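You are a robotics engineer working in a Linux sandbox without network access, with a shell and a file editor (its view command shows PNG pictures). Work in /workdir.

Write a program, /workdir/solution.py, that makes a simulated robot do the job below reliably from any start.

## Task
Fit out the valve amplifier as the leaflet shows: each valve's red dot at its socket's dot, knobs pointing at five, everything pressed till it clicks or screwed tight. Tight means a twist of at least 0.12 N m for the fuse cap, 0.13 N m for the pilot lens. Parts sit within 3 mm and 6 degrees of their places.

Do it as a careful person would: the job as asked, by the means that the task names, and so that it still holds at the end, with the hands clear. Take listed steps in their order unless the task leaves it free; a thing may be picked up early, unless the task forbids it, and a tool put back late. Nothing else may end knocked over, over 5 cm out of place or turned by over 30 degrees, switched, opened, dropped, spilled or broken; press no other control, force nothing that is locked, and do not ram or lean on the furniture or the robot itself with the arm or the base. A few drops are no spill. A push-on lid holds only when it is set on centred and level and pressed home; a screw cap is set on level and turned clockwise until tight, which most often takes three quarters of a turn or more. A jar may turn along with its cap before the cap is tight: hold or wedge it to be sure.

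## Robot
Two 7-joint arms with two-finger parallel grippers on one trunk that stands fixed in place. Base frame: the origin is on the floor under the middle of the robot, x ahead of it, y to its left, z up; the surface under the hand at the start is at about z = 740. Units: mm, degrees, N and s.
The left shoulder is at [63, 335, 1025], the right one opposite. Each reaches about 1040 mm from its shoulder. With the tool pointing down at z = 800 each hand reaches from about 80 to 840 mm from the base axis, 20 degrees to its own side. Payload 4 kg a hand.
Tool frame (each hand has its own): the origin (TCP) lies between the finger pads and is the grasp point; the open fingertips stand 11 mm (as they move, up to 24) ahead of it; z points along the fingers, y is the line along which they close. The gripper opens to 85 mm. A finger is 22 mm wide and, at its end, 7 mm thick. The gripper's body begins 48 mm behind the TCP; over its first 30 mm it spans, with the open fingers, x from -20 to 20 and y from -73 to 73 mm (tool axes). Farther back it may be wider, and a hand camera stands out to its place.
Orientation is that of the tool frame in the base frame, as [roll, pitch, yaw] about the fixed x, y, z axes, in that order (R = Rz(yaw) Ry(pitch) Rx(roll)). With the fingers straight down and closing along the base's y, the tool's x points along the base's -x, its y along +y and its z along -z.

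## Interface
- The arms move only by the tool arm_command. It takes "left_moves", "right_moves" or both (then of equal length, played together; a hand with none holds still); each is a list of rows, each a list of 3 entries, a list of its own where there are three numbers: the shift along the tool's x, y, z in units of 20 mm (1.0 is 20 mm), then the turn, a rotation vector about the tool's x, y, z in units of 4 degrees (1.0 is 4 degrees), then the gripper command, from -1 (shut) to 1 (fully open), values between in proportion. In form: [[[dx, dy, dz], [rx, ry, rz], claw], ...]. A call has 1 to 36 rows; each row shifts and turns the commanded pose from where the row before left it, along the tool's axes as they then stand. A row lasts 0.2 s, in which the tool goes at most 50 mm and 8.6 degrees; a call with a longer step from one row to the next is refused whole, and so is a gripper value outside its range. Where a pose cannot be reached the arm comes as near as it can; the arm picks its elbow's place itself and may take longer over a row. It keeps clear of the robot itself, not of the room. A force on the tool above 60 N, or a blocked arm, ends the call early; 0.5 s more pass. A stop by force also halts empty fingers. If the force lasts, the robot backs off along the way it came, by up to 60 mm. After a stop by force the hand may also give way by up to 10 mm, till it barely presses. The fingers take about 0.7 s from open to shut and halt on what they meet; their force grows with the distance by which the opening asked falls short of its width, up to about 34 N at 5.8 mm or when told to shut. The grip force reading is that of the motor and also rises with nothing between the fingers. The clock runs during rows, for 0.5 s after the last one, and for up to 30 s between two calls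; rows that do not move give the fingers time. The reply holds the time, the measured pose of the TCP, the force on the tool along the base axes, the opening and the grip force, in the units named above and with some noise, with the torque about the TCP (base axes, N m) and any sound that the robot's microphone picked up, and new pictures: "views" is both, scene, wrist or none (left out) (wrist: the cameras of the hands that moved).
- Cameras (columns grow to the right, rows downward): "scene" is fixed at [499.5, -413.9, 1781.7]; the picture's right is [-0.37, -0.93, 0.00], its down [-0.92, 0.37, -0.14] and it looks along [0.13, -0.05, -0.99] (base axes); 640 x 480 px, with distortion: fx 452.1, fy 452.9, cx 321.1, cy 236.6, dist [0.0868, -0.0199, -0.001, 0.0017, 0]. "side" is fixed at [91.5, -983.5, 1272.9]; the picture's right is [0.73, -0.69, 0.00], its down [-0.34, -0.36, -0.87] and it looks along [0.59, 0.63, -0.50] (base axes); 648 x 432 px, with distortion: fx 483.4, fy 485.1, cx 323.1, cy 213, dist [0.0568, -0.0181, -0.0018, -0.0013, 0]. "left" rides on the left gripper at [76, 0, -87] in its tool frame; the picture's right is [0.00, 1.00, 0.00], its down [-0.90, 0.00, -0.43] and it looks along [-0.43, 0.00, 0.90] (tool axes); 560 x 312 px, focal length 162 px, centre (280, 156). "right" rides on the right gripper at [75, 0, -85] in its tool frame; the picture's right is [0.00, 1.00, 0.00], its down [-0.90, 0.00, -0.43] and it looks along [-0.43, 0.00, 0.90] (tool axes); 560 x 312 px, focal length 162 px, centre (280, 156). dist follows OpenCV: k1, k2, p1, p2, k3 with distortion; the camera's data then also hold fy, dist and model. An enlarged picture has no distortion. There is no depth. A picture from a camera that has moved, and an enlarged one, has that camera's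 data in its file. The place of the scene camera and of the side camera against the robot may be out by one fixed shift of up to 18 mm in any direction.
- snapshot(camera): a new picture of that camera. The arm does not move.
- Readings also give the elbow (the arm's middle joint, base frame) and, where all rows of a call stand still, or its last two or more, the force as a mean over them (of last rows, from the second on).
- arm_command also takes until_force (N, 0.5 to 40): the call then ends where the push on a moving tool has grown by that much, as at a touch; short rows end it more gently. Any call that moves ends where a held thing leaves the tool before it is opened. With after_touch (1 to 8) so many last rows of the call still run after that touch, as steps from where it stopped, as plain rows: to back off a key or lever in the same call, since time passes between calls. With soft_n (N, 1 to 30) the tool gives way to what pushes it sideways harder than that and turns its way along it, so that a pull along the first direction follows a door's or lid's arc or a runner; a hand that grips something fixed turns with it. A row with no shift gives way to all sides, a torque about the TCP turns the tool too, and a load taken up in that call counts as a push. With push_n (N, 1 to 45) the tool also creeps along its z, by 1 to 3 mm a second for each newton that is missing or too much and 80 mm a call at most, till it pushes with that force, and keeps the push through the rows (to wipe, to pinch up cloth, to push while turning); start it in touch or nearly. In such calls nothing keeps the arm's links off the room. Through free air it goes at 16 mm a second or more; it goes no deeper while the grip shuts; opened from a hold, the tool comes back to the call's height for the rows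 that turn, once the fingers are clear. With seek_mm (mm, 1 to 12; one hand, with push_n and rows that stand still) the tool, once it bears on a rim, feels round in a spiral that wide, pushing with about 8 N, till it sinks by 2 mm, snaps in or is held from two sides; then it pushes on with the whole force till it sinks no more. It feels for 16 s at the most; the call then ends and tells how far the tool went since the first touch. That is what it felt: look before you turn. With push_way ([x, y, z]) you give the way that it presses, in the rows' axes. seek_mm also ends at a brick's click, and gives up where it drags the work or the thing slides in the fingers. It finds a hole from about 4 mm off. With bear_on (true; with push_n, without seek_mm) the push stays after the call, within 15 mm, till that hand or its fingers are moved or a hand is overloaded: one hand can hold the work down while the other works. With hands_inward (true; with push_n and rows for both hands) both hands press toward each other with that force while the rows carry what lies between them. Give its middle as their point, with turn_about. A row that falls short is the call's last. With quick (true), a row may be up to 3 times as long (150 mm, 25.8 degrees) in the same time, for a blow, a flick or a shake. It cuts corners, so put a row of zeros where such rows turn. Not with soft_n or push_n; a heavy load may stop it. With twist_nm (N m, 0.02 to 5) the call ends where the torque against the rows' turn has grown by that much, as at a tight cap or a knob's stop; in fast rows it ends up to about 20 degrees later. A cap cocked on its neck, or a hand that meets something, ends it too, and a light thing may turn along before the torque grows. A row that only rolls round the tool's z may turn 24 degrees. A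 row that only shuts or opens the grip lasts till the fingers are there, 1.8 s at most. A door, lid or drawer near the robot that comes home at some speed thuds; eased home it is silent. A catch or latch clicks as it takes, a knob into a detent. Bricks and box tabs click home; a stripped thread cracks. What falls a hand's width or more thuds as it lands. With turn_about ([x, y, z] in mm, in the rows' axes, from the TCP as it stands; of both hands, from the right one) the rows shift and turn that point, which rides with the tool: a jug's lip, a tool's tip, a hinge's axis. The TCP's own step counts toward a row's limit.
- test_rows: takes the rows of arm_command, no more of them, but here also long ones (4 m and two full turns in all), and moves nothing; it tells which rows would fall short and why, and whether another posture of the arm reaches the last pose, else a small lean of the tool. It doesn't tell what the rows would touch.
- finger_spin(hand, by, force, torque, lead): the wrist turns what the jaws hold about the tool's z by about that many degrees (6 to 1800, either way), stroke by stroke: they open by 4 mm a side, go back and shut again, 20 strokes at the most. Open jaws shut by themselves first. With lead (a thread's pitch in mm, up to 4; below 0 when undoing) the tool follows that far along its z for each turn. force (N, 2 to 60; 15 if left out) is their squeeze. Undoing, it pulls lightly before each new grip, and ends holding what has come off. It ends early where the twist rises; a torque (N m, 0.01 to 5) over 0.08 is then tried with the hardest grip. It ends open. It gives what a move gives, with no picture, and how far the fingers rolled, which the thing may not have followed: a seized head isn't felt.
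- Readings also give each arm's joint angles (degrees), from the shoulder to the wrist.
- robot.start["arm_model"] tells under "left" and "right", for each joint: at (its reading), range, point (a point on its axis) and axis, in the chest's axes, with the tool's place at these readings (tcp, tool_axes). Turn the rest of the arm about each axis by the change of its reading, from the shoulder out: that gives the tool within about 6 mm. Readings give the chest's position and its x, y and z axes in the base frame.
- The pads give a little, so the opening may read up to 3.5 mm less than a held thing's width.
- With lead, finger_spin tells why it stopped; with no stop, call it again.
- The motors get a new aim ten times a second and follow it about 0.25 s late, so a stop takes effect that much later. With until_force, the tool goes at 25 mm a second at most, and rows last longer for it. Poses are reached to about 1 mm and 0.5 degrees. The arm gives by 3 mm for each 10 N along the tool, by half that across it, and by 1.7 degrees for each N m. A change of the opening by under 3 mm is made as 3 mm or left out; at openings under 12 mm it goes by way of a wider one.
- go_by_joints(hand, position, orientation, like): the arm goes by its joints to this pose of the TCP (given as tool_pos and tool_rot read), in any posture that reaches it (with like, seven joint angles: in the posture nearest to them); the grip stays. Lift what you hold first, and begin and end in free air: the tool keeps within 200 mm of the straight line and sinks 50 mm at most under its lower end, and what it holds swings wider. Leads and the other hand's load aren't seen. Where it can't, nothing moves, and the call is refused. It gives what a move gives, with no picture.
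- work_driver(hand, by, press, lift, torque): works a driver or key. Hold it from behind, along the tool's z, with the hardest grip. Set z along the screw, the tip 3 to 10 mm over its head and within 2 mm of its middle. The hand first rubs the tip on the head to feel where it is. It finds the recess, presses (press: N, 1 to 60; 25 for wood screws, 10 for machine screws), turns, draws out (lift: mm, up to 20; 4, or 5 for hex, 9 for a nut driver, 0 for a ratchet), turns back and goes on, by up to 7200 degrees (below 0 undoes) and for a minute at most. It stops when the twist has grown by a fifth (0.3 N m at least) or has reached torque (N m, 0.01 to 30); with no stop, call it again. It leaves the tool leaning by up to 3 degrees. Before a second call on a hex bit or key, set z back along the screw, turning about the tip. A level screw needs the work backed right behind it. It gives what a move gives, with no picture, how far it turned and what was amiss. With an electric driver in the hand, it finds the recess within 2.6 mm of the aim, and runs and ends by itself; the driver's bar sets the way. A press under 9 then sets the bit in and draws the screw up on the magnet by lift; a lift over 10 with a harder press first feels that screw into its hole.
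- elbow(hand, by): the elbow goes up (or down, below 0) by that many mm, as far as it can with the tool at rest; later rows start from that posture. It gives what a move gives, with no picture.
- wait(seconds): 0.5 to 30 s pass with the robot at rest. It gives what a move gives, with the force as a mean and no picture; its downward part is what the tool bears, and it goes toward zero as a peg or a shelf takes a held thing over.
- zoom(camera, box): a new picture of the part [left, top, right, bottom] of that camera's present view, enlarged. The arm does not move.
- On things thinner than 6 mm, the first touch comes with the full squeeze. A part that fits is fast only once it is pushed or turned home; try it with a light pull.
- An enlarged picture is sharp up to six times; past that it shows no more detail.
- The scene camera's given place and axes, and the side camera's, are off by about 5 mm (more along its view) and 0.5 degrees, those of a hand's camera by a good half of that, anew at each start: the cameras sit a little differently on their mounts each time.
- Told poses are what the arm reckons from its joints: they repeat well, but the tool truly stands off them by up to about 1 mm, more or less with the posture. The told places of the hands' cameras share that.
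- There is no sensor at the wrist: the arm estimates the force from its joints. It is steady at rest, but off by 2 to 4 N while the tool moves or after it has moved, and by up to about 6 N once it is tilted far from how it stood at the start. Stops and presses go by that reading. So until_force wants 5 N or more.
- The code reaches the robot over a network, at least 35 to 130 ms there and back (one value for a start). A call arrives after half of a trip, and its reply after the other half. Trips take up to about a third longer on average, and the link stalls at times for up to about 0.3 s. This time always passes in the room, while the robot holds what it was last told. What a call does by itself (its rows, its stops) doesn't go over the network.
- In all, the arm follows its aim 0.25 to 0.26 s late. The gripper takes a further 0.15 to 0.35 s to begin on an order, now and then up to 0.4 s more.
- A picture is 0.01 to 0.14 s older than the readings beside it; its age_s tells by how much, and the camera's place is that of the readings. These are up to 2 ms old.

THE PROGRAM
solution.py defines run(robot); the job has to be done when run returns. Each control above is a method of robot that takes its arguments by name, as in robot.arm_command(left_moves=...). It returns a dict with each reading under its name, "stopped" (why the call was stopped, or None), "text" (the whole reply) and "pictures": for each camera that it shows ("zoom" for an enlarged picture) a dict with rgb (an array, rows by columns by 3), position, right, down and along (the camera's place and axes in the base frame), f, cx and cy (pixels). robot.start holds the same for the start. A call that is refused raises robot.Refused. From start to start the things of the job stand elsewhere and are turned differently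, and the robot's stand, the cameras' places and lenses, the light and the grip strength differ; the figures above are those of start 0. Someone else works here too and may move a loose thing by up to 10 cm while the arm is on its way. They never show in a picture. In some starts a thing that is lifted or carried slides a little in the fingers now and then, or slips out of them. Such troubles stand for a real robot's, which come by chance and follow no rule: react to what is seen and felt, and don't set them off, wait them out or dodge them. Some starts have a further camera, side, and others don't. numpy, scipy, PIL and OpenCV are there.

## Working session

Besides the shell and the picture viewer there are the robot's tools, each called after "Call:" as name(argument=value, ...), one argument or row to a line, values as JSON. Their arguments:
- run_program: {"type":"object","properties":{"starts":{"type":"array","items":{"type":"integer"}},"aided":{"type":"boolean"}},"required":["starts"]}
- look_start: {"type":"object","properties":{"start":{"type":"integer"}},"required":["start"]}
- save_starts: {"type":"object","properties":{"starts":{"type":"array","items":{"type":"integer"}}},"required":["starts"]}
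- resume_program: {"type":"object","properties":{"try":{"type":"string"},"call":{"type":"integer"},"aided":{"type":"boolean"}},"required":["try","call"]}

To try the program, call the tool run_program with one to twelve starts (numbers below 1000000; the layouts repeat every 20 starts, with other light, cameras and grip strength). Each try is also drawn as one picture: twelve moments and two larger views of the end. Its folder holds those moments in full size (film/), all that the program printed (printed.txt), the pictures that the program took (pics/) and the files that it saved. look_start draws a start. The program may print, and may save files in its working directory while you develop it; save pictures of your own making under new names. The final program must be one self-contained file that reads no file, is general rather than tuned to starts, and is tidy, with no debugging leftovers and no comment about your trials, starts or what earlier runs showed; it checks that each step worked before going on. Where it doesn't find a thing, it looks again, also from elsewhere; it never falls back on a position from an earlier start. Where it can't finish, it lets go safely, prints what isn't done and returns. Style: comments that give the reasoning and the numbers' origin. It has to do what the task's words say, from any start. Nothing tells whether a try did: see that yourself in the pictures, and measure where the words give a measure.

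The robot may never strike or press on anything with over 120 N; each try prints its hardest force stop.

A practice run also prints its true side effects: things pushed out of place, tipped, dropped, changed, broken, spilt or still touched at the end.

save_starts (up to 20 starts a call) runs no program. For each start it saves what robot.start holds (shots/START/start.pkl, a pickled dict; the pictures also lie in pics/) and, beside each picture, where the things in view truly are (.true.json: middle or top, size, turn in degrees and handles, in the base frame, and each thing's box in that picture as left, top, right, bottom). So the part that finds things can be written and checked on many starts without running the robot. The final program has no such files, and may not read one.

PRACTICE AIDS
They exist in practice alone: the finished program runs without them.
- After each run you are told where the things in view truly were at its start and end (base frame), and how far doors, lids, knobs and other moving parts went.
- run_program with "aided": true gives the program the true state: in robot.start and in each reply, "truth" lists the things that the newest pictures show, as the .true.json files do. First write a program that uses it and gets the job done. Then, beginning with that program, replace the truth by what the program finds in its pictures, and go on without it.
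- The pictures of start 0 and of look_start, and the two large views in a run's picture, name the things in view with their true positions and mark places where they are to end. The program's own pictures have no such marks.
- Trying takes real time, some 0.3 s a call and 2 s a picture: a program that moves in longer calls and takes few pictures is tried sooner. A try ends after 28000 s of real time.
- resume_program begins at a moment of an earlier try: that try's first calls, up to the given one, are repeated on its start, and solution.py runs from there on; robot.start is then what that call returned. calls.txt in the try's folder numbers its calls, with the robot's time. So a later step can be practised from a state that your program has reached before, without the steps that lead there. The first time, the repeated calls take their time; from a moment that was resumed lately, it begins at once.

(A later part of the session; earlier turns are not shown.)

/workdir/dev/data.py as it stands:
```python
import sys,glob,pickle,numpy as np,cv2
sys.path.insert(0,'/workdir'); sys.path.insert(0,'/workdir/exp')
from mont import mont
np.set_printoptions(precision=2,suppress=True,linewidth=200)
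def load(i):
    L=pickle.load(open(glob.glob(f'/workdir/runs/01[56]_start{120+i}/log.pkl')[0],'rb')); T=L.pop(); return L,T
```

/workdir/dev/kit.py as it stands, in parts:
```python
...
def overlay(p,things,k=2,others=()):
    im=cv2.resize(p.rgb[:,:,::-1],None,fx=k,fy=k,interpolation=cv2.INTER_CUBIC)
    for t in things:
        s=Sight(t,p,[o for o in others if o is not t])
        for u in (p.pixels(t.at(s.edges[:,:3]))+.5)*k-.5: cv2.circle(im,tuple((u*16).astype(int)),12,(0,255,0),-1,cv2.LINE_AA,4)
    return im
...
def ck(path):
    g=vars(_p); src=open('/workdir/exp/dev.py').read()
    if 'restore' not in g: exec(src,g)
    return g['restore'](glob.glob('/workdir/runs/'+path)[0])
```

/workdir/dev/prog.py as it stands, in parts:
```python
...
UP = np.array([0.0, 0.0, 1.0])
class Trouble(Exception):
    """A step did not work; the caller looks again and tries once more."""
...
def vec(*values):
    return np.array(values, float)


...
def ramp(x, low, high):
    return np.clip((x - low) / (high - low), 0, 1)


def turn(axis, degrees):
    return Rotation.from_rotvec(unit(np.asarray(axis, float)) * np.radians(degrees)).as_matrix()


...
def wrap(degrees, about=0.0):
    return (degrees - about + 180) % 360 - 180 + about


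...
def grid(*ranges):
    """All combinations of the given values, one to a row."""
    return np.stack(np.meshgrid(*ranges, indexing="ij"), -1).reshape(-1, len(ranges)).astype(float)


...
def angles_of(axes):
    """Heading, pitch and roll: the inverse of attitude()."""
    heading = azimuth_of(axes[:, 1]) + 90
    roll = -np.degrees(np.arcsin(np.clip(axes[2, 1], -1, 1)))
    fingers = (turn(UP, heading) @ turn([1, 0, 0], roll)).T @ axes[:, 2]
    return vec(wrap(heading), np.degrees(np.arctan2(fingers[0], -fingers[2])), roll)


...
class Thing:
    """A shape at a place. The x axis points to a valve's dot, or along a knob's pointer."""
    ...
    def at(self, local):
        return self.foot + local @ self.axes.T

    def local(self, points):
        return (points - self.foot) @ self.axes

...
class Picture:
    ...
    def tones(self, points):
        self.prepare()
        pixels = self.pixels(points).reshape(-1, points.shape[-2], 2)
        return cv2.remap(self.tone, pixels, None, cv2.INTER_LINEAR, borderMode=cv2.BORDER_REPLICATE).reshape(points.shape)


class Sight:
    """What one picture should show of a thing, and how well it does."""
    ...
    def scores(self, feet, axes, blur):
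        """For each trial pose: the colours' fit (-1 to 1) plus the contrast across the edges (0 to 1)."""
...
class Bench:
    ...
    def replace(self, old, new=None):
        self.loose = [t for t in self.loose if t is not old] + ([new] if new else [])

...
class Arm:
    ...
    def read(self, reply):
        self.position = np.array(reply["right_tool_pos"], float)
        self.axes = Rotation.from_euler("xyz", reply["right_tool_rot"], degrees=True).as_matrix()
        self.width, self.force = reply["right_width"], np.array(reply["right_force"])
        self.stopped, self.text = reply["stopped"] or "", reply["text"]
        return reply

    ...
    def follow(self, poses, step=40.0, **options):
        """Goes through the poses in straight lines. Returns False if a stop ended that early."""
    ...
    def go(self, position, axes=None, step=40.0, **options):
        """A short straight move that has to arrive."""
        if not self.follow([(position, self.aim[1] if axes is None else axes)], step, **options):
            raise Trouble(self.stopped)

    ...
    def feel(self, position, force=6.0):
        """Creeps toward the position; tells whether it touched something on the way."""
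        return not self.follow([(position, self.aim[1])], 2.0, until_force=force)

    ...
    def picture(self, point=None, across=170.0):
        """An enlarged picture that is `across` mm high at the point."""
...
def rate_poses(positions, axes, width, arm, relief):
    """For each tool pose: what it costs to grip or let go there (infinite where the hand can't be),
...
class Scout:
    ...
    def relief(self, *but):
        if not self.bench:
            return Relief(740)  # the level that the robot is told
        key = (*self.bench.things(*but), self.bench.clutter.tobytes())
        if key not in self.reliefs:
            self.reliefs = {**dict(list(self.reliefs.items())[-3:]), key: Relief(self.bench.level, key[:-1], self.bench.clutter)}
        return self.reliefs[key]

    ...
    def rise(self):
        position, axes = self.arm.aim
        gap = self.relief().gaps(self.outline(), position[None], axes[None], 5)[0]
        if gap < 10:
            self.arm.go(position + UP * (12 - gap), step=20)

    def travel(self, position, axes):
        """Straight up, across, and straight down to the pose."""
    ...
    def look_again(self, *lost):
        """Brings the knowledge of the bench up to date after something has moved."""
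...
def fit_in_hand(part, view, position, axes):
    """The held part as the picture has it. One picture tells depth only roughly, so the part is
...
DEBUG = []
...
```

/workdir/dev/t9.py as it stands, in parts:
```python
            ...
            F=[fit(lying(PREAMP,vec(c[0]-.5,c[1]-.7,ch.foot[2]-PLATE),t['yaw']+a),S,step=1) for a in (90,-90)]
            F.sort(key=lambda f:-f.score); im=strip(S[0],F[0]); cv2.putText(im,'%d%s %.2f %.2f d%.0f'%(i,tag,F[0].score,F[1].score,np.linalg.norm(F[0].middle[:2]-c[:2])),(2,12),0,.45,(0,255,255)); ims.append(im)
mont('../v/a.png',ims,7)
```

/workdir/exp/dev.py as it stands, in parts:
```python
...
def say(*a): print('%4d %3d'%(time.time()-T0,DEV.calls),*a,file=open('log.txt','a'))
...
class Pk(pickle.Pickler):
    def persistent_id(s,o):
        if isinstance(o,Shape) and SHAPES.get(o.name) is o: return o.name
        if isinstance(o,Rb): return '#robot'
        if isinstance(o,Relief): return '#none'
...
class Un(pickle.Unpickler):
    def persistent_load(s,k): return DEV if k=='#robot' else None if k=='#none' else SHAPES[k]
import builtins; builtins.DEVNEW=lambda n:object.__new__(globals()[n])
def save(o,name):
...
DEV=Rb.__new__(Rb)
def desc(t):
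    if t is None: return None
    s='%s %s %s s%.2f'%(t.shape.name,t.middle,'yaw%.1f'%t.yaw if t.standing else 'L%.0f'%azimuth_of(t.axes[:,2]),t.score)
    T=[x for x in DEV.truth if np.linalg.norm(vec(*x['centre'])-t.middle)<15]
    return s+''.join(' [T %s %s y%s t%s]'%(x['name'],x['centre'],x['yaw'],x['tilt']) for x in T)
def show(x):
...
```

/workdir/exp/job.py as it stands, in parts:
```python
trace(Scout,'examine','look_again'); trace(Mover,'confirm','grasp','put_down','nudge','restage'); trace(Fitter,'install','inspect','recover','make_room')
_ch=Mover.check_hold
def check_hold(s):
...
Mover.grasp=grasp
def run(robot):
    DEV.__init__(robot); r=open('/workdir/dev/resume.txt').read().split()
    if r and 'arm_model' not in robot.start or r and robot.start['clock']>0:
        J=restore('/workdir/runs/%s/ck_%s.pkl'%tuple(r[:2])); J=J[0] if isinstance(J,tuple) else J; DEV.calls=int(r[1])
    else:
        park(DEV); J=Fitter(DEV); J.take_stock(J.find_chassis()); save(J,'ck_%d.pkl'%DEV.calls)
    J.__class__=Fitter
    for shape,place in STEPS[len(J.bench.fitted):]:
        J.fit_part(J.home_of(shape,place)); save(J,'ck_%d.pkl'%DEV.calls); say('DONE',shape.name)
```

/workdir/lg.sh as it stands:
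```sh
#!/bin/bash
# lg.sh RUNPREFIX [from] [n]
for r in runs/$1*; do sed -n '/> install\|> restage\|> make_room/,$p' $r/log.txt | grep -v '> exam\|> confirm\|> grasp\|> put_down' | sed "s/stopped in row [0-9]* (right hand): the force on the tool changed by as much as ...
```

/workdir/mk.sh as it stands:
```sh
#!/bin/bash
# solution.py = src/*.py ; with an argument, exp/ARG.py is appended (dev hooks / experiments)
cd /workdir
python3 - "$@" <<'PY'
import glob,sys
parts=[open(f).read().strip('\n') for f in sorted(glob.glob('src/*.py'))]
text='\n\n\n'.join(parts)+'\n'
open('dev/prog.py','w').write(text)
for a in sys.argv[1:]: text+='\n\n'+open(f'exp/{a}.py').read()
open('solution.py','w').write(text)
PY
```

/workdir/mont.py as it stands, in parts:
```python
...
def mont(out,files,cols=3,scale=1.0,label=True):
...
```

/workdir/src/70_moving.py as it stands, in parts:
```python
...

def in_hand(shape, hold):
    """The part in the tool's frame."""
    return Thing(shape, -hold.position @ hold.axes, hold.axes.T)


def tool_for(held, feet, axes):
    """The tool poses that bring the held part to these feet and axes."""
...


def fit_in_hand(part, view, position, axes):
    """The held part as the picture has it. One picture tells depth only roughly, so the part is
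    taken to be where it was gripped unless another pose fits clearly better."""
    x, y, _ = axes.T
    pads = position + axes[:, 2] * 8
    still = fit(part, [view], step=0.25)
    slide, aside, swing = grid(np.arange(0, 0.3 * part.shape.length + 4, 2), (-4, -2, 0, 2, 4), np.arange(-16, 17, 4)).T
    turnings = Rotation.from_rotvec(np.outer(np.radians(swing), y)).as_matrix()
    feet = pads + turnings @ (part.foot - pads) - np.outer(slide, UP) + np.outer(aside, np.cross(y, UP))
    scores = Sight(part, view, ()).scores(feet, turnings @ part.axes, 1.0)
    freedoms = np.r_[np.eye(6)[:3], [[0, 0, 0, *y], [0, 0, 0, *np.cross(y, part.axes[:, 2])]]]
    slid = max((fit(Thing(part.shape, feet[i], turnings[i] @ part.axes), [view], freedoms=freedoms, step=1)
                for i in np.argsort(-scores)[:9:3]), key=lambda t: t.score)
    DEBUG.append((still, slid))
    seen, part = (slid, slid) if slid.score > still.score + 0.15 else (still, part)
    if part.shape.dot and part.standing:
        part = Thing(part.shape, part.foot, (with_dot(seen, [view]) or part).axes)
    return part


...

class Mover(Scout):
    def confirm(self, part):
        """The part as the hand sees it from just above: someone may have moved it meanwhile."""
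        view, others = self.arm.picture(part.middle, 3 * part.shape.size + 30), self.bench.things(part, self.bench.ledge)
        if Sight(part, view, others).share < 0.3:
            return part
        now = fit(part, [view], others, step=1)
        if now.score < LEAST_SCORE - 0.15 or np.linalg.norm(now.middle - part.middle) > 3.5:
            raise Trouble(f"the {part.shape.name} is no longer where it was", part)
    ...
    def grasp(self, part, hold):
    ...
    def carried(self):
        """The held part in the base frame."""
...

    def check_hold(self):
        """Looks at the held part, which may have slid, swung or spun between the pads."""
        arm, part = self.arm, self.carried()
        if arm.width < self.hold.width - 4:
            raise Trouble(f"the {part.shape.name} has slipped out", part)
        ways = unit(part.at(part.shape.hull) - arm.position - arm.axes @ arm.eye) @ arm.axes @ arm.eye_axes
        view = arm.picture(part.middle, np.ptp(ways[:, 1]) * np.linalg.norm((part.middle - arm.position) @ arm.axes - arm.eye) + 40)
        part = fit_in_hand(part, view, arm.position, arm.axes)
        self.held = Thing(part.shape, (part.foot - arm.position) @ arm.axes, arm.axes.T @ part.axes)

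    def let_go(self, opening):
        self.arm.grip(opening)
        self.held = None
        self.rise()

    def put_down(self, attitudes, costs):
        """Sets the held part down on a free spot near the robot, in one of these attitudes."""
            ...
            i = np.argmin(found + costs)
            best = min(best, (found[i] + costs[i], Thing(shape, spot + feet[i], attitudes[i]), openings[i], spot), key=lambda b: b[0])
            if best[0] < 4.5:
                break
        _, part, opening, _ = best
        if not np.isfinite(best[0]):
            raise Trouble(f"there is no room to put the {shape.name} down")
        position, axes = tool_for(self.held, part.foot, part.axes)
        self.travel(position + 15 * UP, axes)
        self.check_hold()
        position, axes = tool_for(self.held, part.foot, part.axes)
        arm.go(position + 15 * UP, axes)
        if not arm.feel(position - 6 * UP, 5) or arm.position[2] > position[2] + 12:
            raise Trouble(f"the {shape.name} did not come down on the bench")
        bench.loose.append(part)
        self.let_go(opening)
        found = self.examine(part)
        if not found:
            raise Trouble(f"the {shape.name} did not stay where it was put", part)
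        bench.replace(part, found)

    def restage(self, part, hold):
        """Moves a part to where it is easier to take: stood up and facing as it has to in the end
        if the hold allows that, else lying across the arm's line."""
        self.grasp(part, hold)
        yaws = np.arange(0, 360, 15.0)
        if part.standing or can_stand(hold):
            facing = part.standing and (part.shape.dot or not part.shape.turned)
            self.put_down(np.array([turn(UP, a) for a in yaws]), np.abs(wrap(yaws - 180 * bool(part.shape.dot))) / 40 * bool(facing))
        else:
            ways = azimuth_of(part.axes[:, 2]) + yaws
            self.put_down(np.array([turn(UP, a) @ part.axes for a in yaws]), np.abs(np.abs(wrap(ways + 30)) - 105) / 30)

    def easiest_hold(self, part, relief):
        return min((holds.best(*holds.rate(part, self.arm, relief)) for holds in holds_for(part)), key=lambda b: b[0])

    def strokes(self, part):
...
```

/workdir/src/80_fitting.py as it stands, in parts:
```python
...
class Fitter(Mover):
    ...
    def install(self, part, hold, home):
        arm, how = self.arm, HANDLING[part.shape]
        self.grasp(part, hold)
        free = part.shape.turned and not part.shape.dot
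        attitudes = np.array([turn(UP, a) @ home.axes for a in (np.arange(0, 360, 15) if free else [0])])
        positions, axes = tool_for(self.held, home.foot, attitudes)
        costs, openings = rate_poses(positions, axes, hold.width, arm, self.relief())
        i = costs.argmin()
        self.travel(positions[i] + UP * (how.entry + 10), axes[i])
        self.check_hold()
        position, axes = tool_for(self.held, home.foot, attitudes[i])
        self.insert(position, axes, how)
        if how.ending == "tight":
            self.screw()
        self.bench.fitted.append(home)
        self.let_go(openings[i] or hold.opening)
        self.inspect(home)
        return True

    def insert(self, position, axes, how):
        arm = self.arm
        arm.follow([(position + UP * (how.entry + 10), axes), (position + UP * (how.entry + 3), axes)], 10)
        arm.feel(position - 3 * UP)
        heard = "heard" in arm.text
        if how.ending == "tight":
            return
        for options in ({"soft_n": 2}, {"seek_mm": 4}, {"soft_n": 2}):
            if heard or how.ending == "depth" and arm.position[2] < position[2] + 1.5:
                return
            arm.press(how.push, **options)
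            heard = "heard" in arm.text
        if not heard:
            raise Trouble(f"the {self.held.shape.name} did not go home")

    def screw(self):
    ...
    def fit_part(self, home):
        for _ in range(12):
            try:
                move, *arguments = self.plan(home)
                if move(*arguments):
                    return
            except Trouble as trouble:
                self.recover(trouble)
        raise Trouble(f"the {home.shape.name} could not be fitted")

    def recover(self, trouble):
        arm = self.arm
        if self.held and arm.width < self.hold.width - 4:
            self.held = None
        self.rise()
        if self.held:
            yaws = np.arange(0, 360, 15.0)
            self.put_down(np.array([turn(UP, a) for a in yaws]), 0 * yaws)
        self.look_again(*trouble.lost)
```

Call:
resume_program(
  try="026_start180",
  call=107,
  aided=true,
)

```text
start 180: the program crashed; ended at 273 s after 22 calls; force stops 0; side effects: va rectifier is still touched; picture: runs/027_start180/film.png
truly, at the start (base frame, mm): glass fuse middle [659.0, -757.0, 760.0], turned -75.0 degrees; pilot bulb middle [451.0, -706.0, 752.0], turned -8.0 degrees; guard rail middle [805.0, -179.0, 814.0], turned 0.0 degrees; guard rail middle [853.0, -180.0, 814.0], turned 0.0 degrees; rectifier valve middle [717.0, -192.0, 791.0], turned -65.0 degrees; power valve middle [657.0, -192.0, 798.0], turned -130.0 degrees; power valve middle [488.0, -140.0, 756.0], turned 52.0 degrees; preamp valve middle [716.0, -248.0, 782.0], turned -120.0 degrees; shield can middle [535.0, -373.0, 754.0], turned -19.0 degrees; preamp valve middle [656.0, -248.0, 782.0], turned -45.0 degrees; shield can middle [504.0, -288.0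, 754.0], turned 133.0 degrees; preamp valve middle [522.0, -233.0, 750.0], turned 163.0 degrees; shield can middle [559.0, -447.0, 754.0], turned 109.0 degrees; pointer knob middle [519.0, -527.0, 750.0], turned 77.0 degrees; pointer knob middle [586.0, -546.0, 750.0], turned 44.0 degrees; pointer knob middle [466.0, -533.0, 750.0], turned -35.0 degrees
truly, at the end (base frame, mm): glass fuse middle [659.0, -757.0, 760.0], turned -75.0 degrees; pilot bulb middle [451.0, -706.0, 752.0], turned -8.0 degrees; guard rail middle [805.0, -179.0, 814.0], turned 0.0 degrees; guard rail middle [853.0, -180.0, 814.0], turned 0.0 degrees; rectifier valve middle [423.0, -601.0, 820.0], turned -137.0 degrees; power valve middle [657.0, -192.0, 798.0], turned -130.0 degrees; power valve middle [488.0, -140.0, 756.0], turned 52.0 degrees; preamp valve middle [716.0, -248.0, 782.0], turned -120.0 degrees; shield can middle [535.0, -373.0, 754.0], turned -19.0 degrees; preamp valve middle [656.0, -248.0, 782.0], turned -45.0 degrees; shield can middle [504.0, -288.0, 754.0], turned 133.0 degrees; preamp valve middle [522.0, -233.0, 750.0], turned 163.0 degrees; shield can middle [559.0, -447.0, 754.0], turned 109.0 degrees; pointer knob middle [519.0, -527.0, 750.0], turned 77.0 degrees; pointer knob middle [586.0, -546.0, 750.0], turned 44.0 degrees; pointer knob middle [466.0, -533.0, 750.0], turned -35.0 degrees
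Traceback (most recent call last):
  File "solution.py", line 1508, in fit_part
    if move(*arguments):
       ~~~~^^^^^^^^^^^^
  File "solution.py", line 1584, in g
    try: r=f(self,*a,**k)
           ~^^^^^^^^^^^^^
  File "solution.py", line 1465, in install
    self.insert(position, axes, how)
    ~~~~~~~~~~~^^^^^^^^^^^^^^^^^^^^^
  File "solution.py", line 1486, in insert
    raise Trouble(f"the {self.held.shape.name} did not go home")
<run_path>.Trouble: the rectifier valve did not go home

During handling of the above exception, another exception occurred:

Traceback (most recent call last):
  File "solution.py", line 1619, in run
    J.fit_part(J.home_of(shape,place)); save(J,'ck_%d.pkl'%DEV.calls); say('DONE',shape.name)
    ~~~~~~~~~~^^^^^^^^^^^^^^^^^^^^^^^^
  File "solution.py", line 1511, in fit_part
    self.recover(trouble)
    ~~~~~~~~~~~~^^^^^^^^^
  File "solution.py", line 1584, in g
    try: r=f(self,*a,**k)
           ~^^^^^^^^^^^^^
  File "solution.py", line 1521, in recover
    self.put_down(np.array([turn(UP, a) for a in yaws]), 0 * yaws)
    ~~~~~~~~~~~~~^^^^^^^^^^^^^^^^^^^^^^^^^^^^^^^^^^^^^^^^^^^^^^^^^
  File "solution.py", line 1584, in g
    try: r=f(self,*a,**k)
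           ~^^^^^^^^^^^^^
  File "solution.py", line 1315, in put_down
    raise Trouble(f"the {shape.name} did not come down on the bench")
<run_path>.Trouble: the rectifier valve did not come down on the bench
```

```bash
cd /workdir && ./lg.sh 027 1 75
```

```text
 48 107 > install rectifier [ 716.6 -191.8 790.9] yaw-154.1 s0.89 ([ 2.7 -1.1 81.4], A[157.5 12. 0. ], 29, 49.00) rectifier [ 794.8 -442.9 838.2] yaw179.9 s0.00
 51 110 < confirm rectifier [ 716.6 -191.8 790.9] yaw-154.1 s1.17 [T rectifier [717.0, -192.0, 791.0] y-65.0 t0]
 52 111 arm_co {'until_force': 8} [ 713.7 -192.1 829.1] F [-1.8 1.1 4.5] w 49.1 []
 53 113 hold rectifier [ 716.9 -192. 791.4] yaw-154.2 s0.00 [T rectifier [717.0, -192.0, 791.0] y-65.0 t0] still 0.87 [0.2 1. 0. ] slid 1.16 [-13.5 -2.5 -4.2] 19.2 -> yaw -154.4 MOVED [ 3.3 12.2 -0.1]
 55 115 hold rectifier [ 716.9 -191.6 815.9] yaw-154.2 s0.00 [T rectifier [717.0, -192.0, 815.0] y-65.0 t0] still 0.87 [0.1 0.6 0. ] slid 1.20 [-12.8 0.8 -4.3] 17.6 -> yaw -152.8 MOVED [ 3.3 12.2 0. ]
 58 118 hold rectifier [ 796. -443.1 867.2] yaw179.9 s0.00 still 0.52 [ 0. -0.2 0. ] slid 1.03 [ -3.6 2.8 -28.6] 2.6 -> yaw -177.4 MOVED [-22.6 12.4 -0. ]
 60 120 arm_co {'until_force': 6.0} [ 794.7 -441.8 904.6] F [-1.5 0.5 1.3] w 26.8 ['TOUCH']
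 61 121 arm_co {'push_n': 30, 'soft_n': 2} [ 797.1 -443.5 896.7] F [-3.7 0.2 28.7] w 26.8 []
 70 122 arm_co {'push_n': 30, 'seek_mm': 4} [ 797.9 -444. 897.6] F [-2. -0.9 9. ] w 26.8 ['the right tool went since the first touch: [0.5, -0.3, 0.9]']
 72 123 arm_co {'push_n': 30, 'soft_n': 2} [ 799.3 -444.2 896.6] F [-2.2 1.8 27.4] w 26.8 []
 72 123 ! install the rectifier did not go home
 72 123 > recover the rectifier did not go home
 76 127 hold rectifier [ 420. -595.3 799.1] yaw135.1 s0.00 [T rectifier [421.0, -597.0, 811.0] y-138.0 t6] still 0.78 [ 0.6 -1.1 0. ] slid 1.01 [ -3. 8.6 -29. ] 5.4 -> yaw 135.1 MOVED [-70.1 14.3 -1.6]
 78 129 arm_co {'until_force': 5} [ 421.5 -593.4 873.8] F [-0.5 0.9 1.2] w 26.8 []
 78 129 ! put_down the rectifier did not come down on the bench
 78 129 ! recover the rectifier did not come down on the bench
    try: r=f(self,*a,**k)
           ~^^^^^^^^^^^^^
  File "solution.py", line 1315, in put_down
    raise Trouble(f"the {shape.name} did not come down on the bench")
<run_path>.Trouble: the rectifier valve did not come down on the bench
```

```bash
cd /workdir/dev && cat > t20.py <<'E'
from kit import *
import prog
ims=[]
for f in sys.argv[1:]:
    p,v,pos,ax,T=ck(f); q=fit_in_hand(p,v,pos,ax); still,slid=prog.DEBUG[-1]
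    ims+=[v.rgb[:,130:430,::-1].copy(),overlay(v,[still],1)[:,130:430],overlay(v,[slid],1)[:,130:430]]
mont('../v/a.png',ims,6)
E
python3 t20.py '027*/hold_113*' '027*/hold_115*' '027*/hold_118*' '027*/hold_127*'; python3 -c "
import json,glob
for f in sorted(glob.glob('/workdir/runs/027*/pics/*.json'))[-3:]: print(f,{k:v for k,v in json.load(open(f)).items() if k in ('age_s','f','cx','cy')})"
```

```text
/workdir/runs/027_start180/pics/141_zoom.json {'f': 489.1, 'cx': 282.0, 'cy': 91.2, 'age_s': 0.088}
/workdir/runs/027_start180/pics/145_zoom.json {'f': 489.1, 'cx': 282.0, 'cy': 91.2, 'age_s': 0.071}
/workdir/runs/027_start180/pics/155_zoom.json {'f': 612.6, 'cx': 286.6, 'cy': 96.1, 'age_s': 0.096}
```

View /workdir/v/a.png

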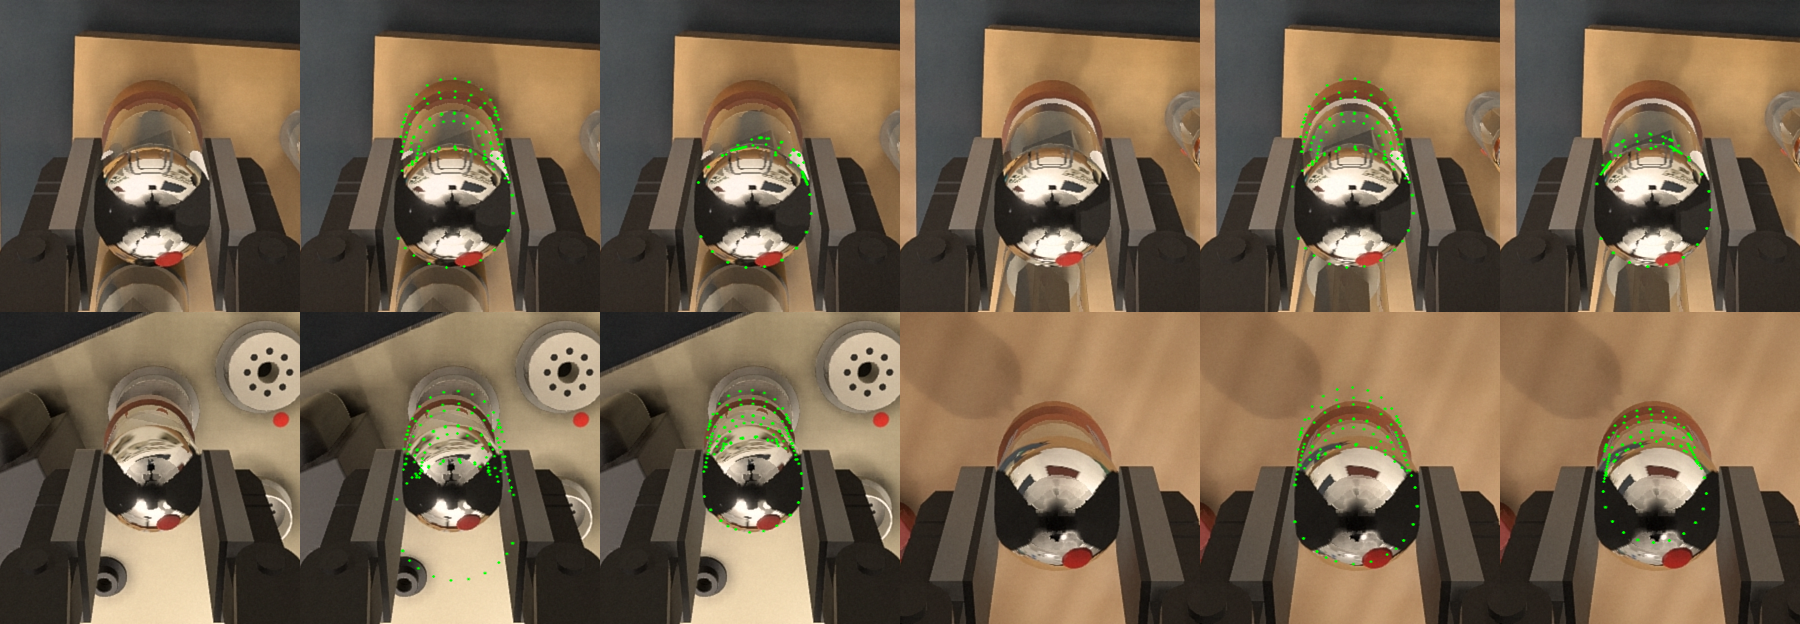

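```bash
cd /workdir/dev && cat > t21.py <<'E'
from kit import *
ims=[]
def edge_score(s,feet,axes,blur):
    placed=lambda l:feet[:,None]+l@axes.transpose(0,2,1)
    reach=s.edges[:,3:6]*max(s.pixel,blur)
    jump=s.picture.tones(placed(s.edges[:,:3]+reach))-s.picture.tones(placed(s.edges[:,:3]-reach))
    return np.average(np.tanh(np.linalg.norm(jump*np.float32([1.5,4,4]),axis=-1)),1,s.edges[:,6])
for f in sys.argv[1:]:
    r=ck(f)
    if len(r)==4: p,v,ax,T=r; pos=v.hand.foot
    else: p,v,pos,ax,T=r
    y=ax[:,1]; pads=p.at(UP*p.local(pos+ax[:,2]*12)[2])
    A,B=np.arange(-6,26,.5),np.arange(-16,16.1,1); slide,swing=grid(A,B).T
    tu=Rotation.from_rotvec(np.outer(np.radians(swing),y)).as_matrix(); feet=pads+tu@(p.foot-pads)-np.outer(slide,UP)
    s=Sight(p,v,()); row=[]
    for sc in (s.scores(feet,tu@p.axes,.5),edge_score(s,feet,tu@p.axes,.4)):
        i=sc.argmax(); print(f,slide[i],swing[i],'%.2f %.2f'%(sc[i],sc[(slide==0)&(swing==0)][0]))
        m=sc.reshape(len(A),-1); row.append(cv2.resize(cv2.applyColorMap(np.uint8(ramp(m,m.max()-np.ptp(m)*.6,m.max())*255),cv2.COLORMAP_JET),(130,312),interpolation=cv2.INTER_NEAREST))
    ims.append(np.hstack([overlay(v,[Thing(p.shape,feet[i],tu[i]@p.axes)],1)[:,170:390]]+row))
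mont('../v/a.png',ims,3)
E
python3 t21.py '027*/hold_113*' '027*/hold_115*' '027*/hold_118*' '026*/hold_115*' '026*/hold_124*'
```

```text
027*/hold_113* -0.5 -6.0 1.01 0.77
027*/hold_113* 0.0 -6.0 0.42 0.39
027*/hold_115* 0.5 -7.0 1.09 0.87
027*/hold_115* 0.0 -7.0 0.50 0.46
027*/hold_118* 22.5 0.0 1.01 0.56
027*/hold_118* 20.5 -8.0 0.45 0.34
026*/hold_115* 17.5 -1.0 0.80 0.57
026*/hold_115* -6.0 1.0 0.38 0.34
026*/hold_124* 10.0 -9.0 0.95 0.27
026*/hold_124* 13.5 -11.0 0.42 0.29
```

View /workdir/v/a.png

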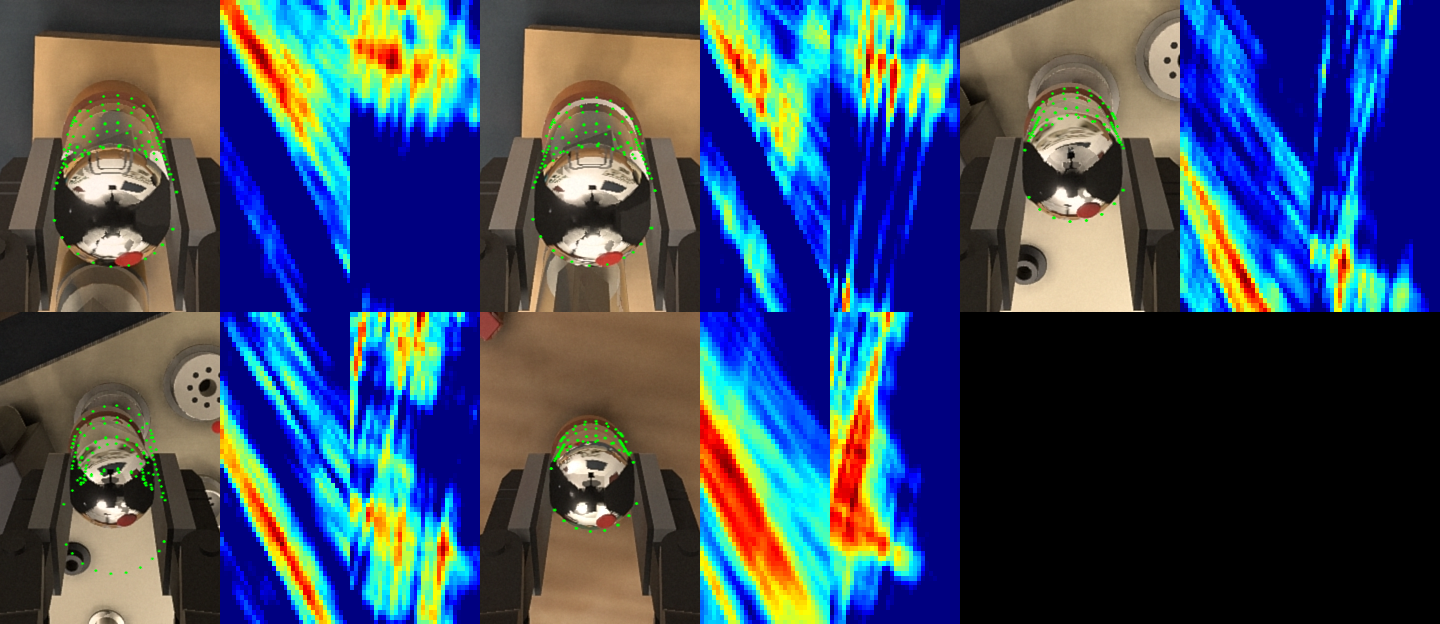

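```bash
cd /workdir && python3 - <<'E'
s=open('src/70_moving.py').read()
a=s.index('def fit_in_hand'); b=s.index('class Mover')
s=s[:a]+s[b:]
a=s.index('    def check_hold'); b=s.index('    def let_go')
s=s[:a]+'''    def seen_slide(self):
        """How far down its axis the held part seems to be from where it was gripped. The camera
        looks nearly along that axis, so a swing looks like a slide, and only changes are telling."""
        arm, part = self.arm, self.carried()
        view = arm.picture(part.middle, 0.5 * part.shape.length + 50)
        slides = np.arange(-8, 0.3 * part.shape.length + 6, 0.25)
        feet = part.foot - np.outer(slides, part.axes[:, 2])
        scores = Sight(part, view, ()).scores(feet, np.tile(part.axes, (len(slides), 1, 1)), 0.5)
        DEBUG.append((part, view, scores))
        return slides[ndimage.gaussian_filter1d(scores, 2).argmax()]

'''+s[b:]
s=s.replace('''        self.travel(position + 15 * UP, axes)
        self.check_hold()
        position, axes = tool_for(self.held, part.foot, part.axes)
        arm.go(position + 15 * UP, axes)
        if not arm.feel(position - 6 * UP, 5) or arm.position[2] > position[2] + 12:
            raise Trouble(f"the {shape.name} did not come down on the bench")
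''','''        self.travel(position + SLIDE * UP, axes)
        if not arm.feel(position - SLIDE * UP, 5) or arm.width < self.hold.width - 5:
            raise Trouble(f"the {shape.name} did not come down on the bench", part)
''')
s=s.replace('''def in_hand(''','''SLIDE = 28  # a carried part may slide down between the pads by about this much before it is lost
DEBUG = []


def in_hand(''')
open('src/70_moving.py','w').write(s)

s=open('src/80_fitting.py').read()
a=s.index('        self.grasp(part, hold)'); b=s.index('        if how.ending == "tight":\n            self.screw()')
s=s[:a]+'''        self.grasp(part, hold)
        before = self.seen_slide()
        free = part.shape.turned and not part.shape.dot
        attitudes = np.array([turn(UP, a) @ home.axes for a in (np.arange(0, 360, 15) if free else [0])])
        positions, axes = tool_for(self.held, home.foot, attitudes)
        costs, openings = rate_poses(positions, axes, hold.width, arm, self.relief())
        i = costs.argmin()
        self.travel(positions[i] + UP * (how.entry + SLIDE), axes[i])
        if abs(self.seen_slide() - before) > 3.5:
            raise Trouble(f"the {part.shape.name} has slid in the fingers")
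        self.insert(positions[i], axes[i], how)
'''+s[b:]
s=s.replace('''        arm.follow([(position + UP * (how.entry + 10), axes), (position + UP * (how.entry + 3), axes)], 10)
''','''        arm.follow([(position + UP * (how.entry + 4), axes)], 5, until_force=8)
''')
s=s.replace('''            except Trouble as trouble:
                self.recover(trouble)
''','''            except Trouble as trouble:
                self.recover(trouble)
''')
a=s.index('    def recover')
s=s[:a]+'''    def recover(self, trouble):
        """Puts down what is still held; if that doesn't settle where everything is, looks again."""
        arm, lost = self.arm, list(trouble.lost)
        try:
            if self.held and arm.width > self.hold.width - 5:
                self.rise()
                yaws = np.arange(0, 360, 15.0)
                return self.put_down(np.array([turn(UP, a) for a in yaws]), np.abs(wrap(yaws - 180 * bool(self.held.shape.dot))) / 40)
        except Trouble as next_trouble:
            lost += next_trouble.lost
        if self.held:
            lost.append(self.carried())
            self.let_go(arm.width + 7)
        self.rise()
        self.look_again(*lost)
'''
open('src/80_fitting.py','w').write(s)

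s=open('exp/job.py').read()
a=s.index('_ch=Mover'); b=s.index('def run(robot)')
s=s[:a]+'''_ch=Mover.seen_slide
def seen_slide(s):
    r=_ch(s); p,v,sc=DEBUG.pop(); save((p,v,s.arm.position,s.arm.axes,DEV.truth),'hold_%d.pkl'%DEV.calls)
    say('slide %.1f s%.2f'%(r,sc.max()),desc(p),angles_of(s.arm.axes)); return r
Mover.seen_slide=seen_slide
'''+s[b:]
open('exp/job.py','w').write(s)
s=open('exp/dev.py').read()
s=s.replace("t.middle)<15]","t.middle)<25 and x['name'][-4:]==t.shape.name[-4:]]").replace("(x['name'],x['centre'],x['yaw'],x['tilt'])","('',(vec(*x['centre'])-t.middle),x['yaw'],x['tilt'])")
open('exp/dev.py','w').write(s)
E
echo "026_start180 107" > dev/resume.txt; ./mk.sh dev job
```

```text
(no output)
```

Call:
resume_program(
  try="026_start180",
  call=107,
  aided=true,
)

```text
start 180: the program crashed; ended at 248 s after 19 calls; force stops 0; side effects: none; picture: runs/028_start180/film.png
truly, at the start (base frame, mm): glass fuse middle [659.0, -757.0, 760.0], turned -75.0 degrees; pilot bulb middle [451.0, -706.0, 752.0], turned -8.0 degrees; guard rail middle [805.0, -179.0, 814.0], turned 0.0 degrees; guard rail middle [853.0, -180.0, 814.0], turned 0.0 degrees; rectifier valve middle [717.0, -192.0, 791.0], turned -65.0 degrees; power valve middle [657.0, -192.0, 798.0], turned -130.0 degrees; power valve middle [488.0, -140.0, 756.0], turned 52.0 degrees; preamp valve middle [716.0, -248.0, 782.0], turned -120.0 degrees; shield can middle [535.0, -373.0, 754.0], turned -19.0 degrees; preamp valve middle [656.0, -248.0, 782.0], turned -45.0 degrees; shield can middle [504.0, -288.0, 754.0], turned 133.0 degrees; preamp valve middle [522.0, -233.0, 750.0], turned 163.0 degrees; shield can middle [559.0, -447.0, 754.0],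 turned 109.0 degrees; pointer knob middle [519.0, -527.0, 750.0], turned 77.0 degrees; pointer knob middle [586.0, -546.0, 750.0], turned 44.0 degrees; pointer knob middle [466.0, -533.0, 750.0], turned -35.0 degrees
truly, at the end (base frame, mm): glass fuse middle [659.0, -757.0, 760.0], turned -75.0 degrees; pilot bulb middle [451.0, -706.0, 752.0], turned -8.0 degrees; guard rail middle [805.0, -179.0, 814.0], turned 0.0 degrees; guard rail middle [853.0, -180.0, 814.0], turned 0.0 degrees; rectifier valve middle [796.0, -443.0, 838.0], turned -91.0 degrees; power valve middle [657.0, -192.0, 798.0], turned -130.0 degrees; power valve middle [488.0, -140.0, 756.0], turned 52.0 degrees; preamp valve middle [716.0, -248.0, 782.0], turned -120.0 degrees; shield can middle [535.0, -373.0, 754.0], turned -19.0 degrees; preamp valve middle [656.0, -248.0, 782.0], turned -45.0 degrees; shield can middle [504.0, -288.0, 754.0], turned 133.0 degrees; preamp valve middle [522.0, -233.0, 750.0], turned 163.0 degrees; shield can middle [559.0, -447.0, 754.0], turned 109.0 degrees; pointer knob middle [519.0, -527.0, 750.0], turned 77.0 degrees; pointer knob middle [586.0, -546.0, 750.0], turned 44.0 degrees; pointer knob middle [466.0, -533.0, 750.0], turned -35.0 degrees
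Traceback (most recent call last):
  File "solution.py", line 1595, in run
    J.fit_part(J.home_of(shape,place)); save(J,'ck_%d.pkl'%DEV.calls); say('DONE',shape.name)
                                        ~~~~^^^^^^^^^^^^^^^^^^^^^^^^^
  File "solution.py", line 1532, in save
    with open(name,'wb') as f: Pk(f).dump(o)
                               ~~~~~~~~~~^^^
_pickle.PicklingError: Can't pickle <class '<run_path>.Hold'>: import of module '<run_path>' failed
```

```bash
cd /workdir && sed -i "s/grep -v '> exam/grep -v '8} .*\\\\[\\\\]$\\\\|> inspect\\\\|DONE\\\\|> exam/" lg.sh; W=170 ./lg.sh 028 1 120
```

```text
 3 107 > install rectifier [ 716.6 -191.8 790.9] yaw-154.1 s0.89 ([ 2.7 -1.1 81.4], A[157.5 12. 0. ], 29, 49.00) rectifier [ 794.8 -442.9 838.2] yaw179.9 s0.00
 6 110 < confirm rectifier [ 716.6 -191.8 790.9] yaw-154.1 s1.13 [T [ 0.4 -0.2 0.1] y-65.0 t0]
 8 113 slide 3.8 s1.01 rectifier [ 716.7 -192. 791.2] yaw-154.0 s0.00 [T [ 0.3 0. -0.2] y-65.0 t0] [ 3.5 12. -0. ]
 10 116 slide 1.5 s0.88 rectifier [ 794.9 -443.2 878. ] yaw-179.9 s0.00 [T [ 0.1 0.2 -0. ] y-91.0 t0] [-22.4 12. -0.1]
 12 118 arm_co {'until_force': 6.0} [ 792.3 -442. 885.6] F [-1.5 -0.4 3.1] w 27.6 ['TOUCH']
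 13 119 arm_co {'push_n': 30, 'soft_n': 2} [ 794.2 -441.6 876.6] F [-4.6 1.6 28.3] w 27.6 ['heard: snap']
 18 126 < inspect rectifier [ 796.4 -442.9 836.9] yaw177.6 s0.00 [T [-0.4 -0.1 1.1] y-91.0 t2]
 18 126 < install True
                                        ~~~~^^^^^^^^^^^^^^^^^^^^^^^^^
  File "solution.py", line 1532, in save
    with open(name,'wb') as f: Pk(f).dump(o)
                               ~~~~~~~~~~^^^
_pickle.PicklingError: Can't pickle <class '<run_path>.Hold'>: import of module '<run_path>' failed
```

```bash
cd /workdir && python3 - <<'E'
s=open('exp/dev.py').read()
s=s.replace("        if isinstance(o,Rb): return '#robot'","        if o is Hold: return '#Hold'\n        if isinstance(o,Rb): return '#robot'")
s=s.replace("DEV if k=='#robot' else","DEV if k=='#robot' else Hold if k=='#Hold' else")
open('exp/dev.py','w').write(s)
s=open('exp/job.py').read()
s=s.replace("def run(robot):","def run(robot):\n    try: run2(robot)\n    except Exception: say('CRASH',traceback.format_exc()[-900:])\ndef run2(robot):")
open('exp/job.py','w').write(s)
E
./mk.sh dev job
```

```text
(no output)
```

Call:
resume_program(
  try="026_start180",
  call=107,
  aided=true,
)

```text
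start 180: the program ran to its end; ended at 1445 s after 598 calls; force stops 0; side effects: none; picture: runs/029_start180/film.png
truly, at the start (base frame, mm): glass fuse middle [659.0, -757.0, 760.0], turned -75.0 degrees; pilot bulb middle [451.0, -706.0, 752.0], turned -8.0 degrees; guard rail middle [805.0, -179.0, 814.0], turned 0.0 degrees; guard rail middle [853.0, -180.0, 814.0], turned 0.0 degrees; rectifier valve middle [717.0, -192.0, 791.0], turned -65.0 degrees; power valve middle [657.0, -192.0, 798.0], turned -130.0 degrees; power valve middle [488.0, -140.0, 756.0], turned 52.0 degrees; preamp valve middle [716.0, -248.0, 782.0], turned -120.0 degrees; shield can middle [535.0, -373.0, 754.0], turned -19.0 degrees; preamp valve middle [656.0, -248.0, 782.0], turned -45.0 degrees; shield can middle [504.0, -288.0, 754.0], turned 133.0 degrees; preamp valve middle [522.0, -233.0, 750.0], turned 163.0 degrees; shield can middle [559.0, -447.0, 754.0], turned 109.0 degrees; pointer knob middle [519.0, -527.0, 750.0], turned 77.0 degrees; pointer knob middle [586.0, -546.0, 750.0], turned 44.0 degrees; pointer knob middle [466.0, -533.0, 750.0], turned -35.0 degrees
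truly, at the end (base frame, mm): glass fuse middle [659.0, -757.0, 760.0], turned -75.0 degrees; pilot bulb middle [451.0, -706.0, 752.0], turned -8.0 degrees; guard rail middle [805.0, -179.0, 814.0], turned 0.0 degrees; guard rail middle [853.0, -180.0, 814.0], turned 0.0 degrees; rectifier valve middle [796.0, -443.0, 838.0], turned -91.0 degrees; power valve middle [797.0, -544.0, 846.0], turned -85.0 degrees; power valve middle [795.0, -494.0, 845.0], turned -90.0 degrees; preamp valve middle [734.0, -522.0, 823.0], turned -89.0 degrees; shield can middle [535.0, -373.0, 754.0], turned -19.0 degrees; preamp valve middle [734.0, -470.0, 823.0], turned -91.0 degrees; shield can middle [504.0, -288.0, 754.0], turned 133.0 degrees; preamp valve middle [522.0, -233.0, 750.0], turned 163.0 degrees; shield can middle [559.0, -447.0, 754.0], turned 109.0 degrees; pointer knob middle [519.0, -527.0, 750.0], turned 77.0 degrees; pointer knob middle [586.0, -546.0, 750.0], turned 44.0 degrees; pointer knob middle [466.0, -533.0, 750.0], turned -35.0 degrees
```

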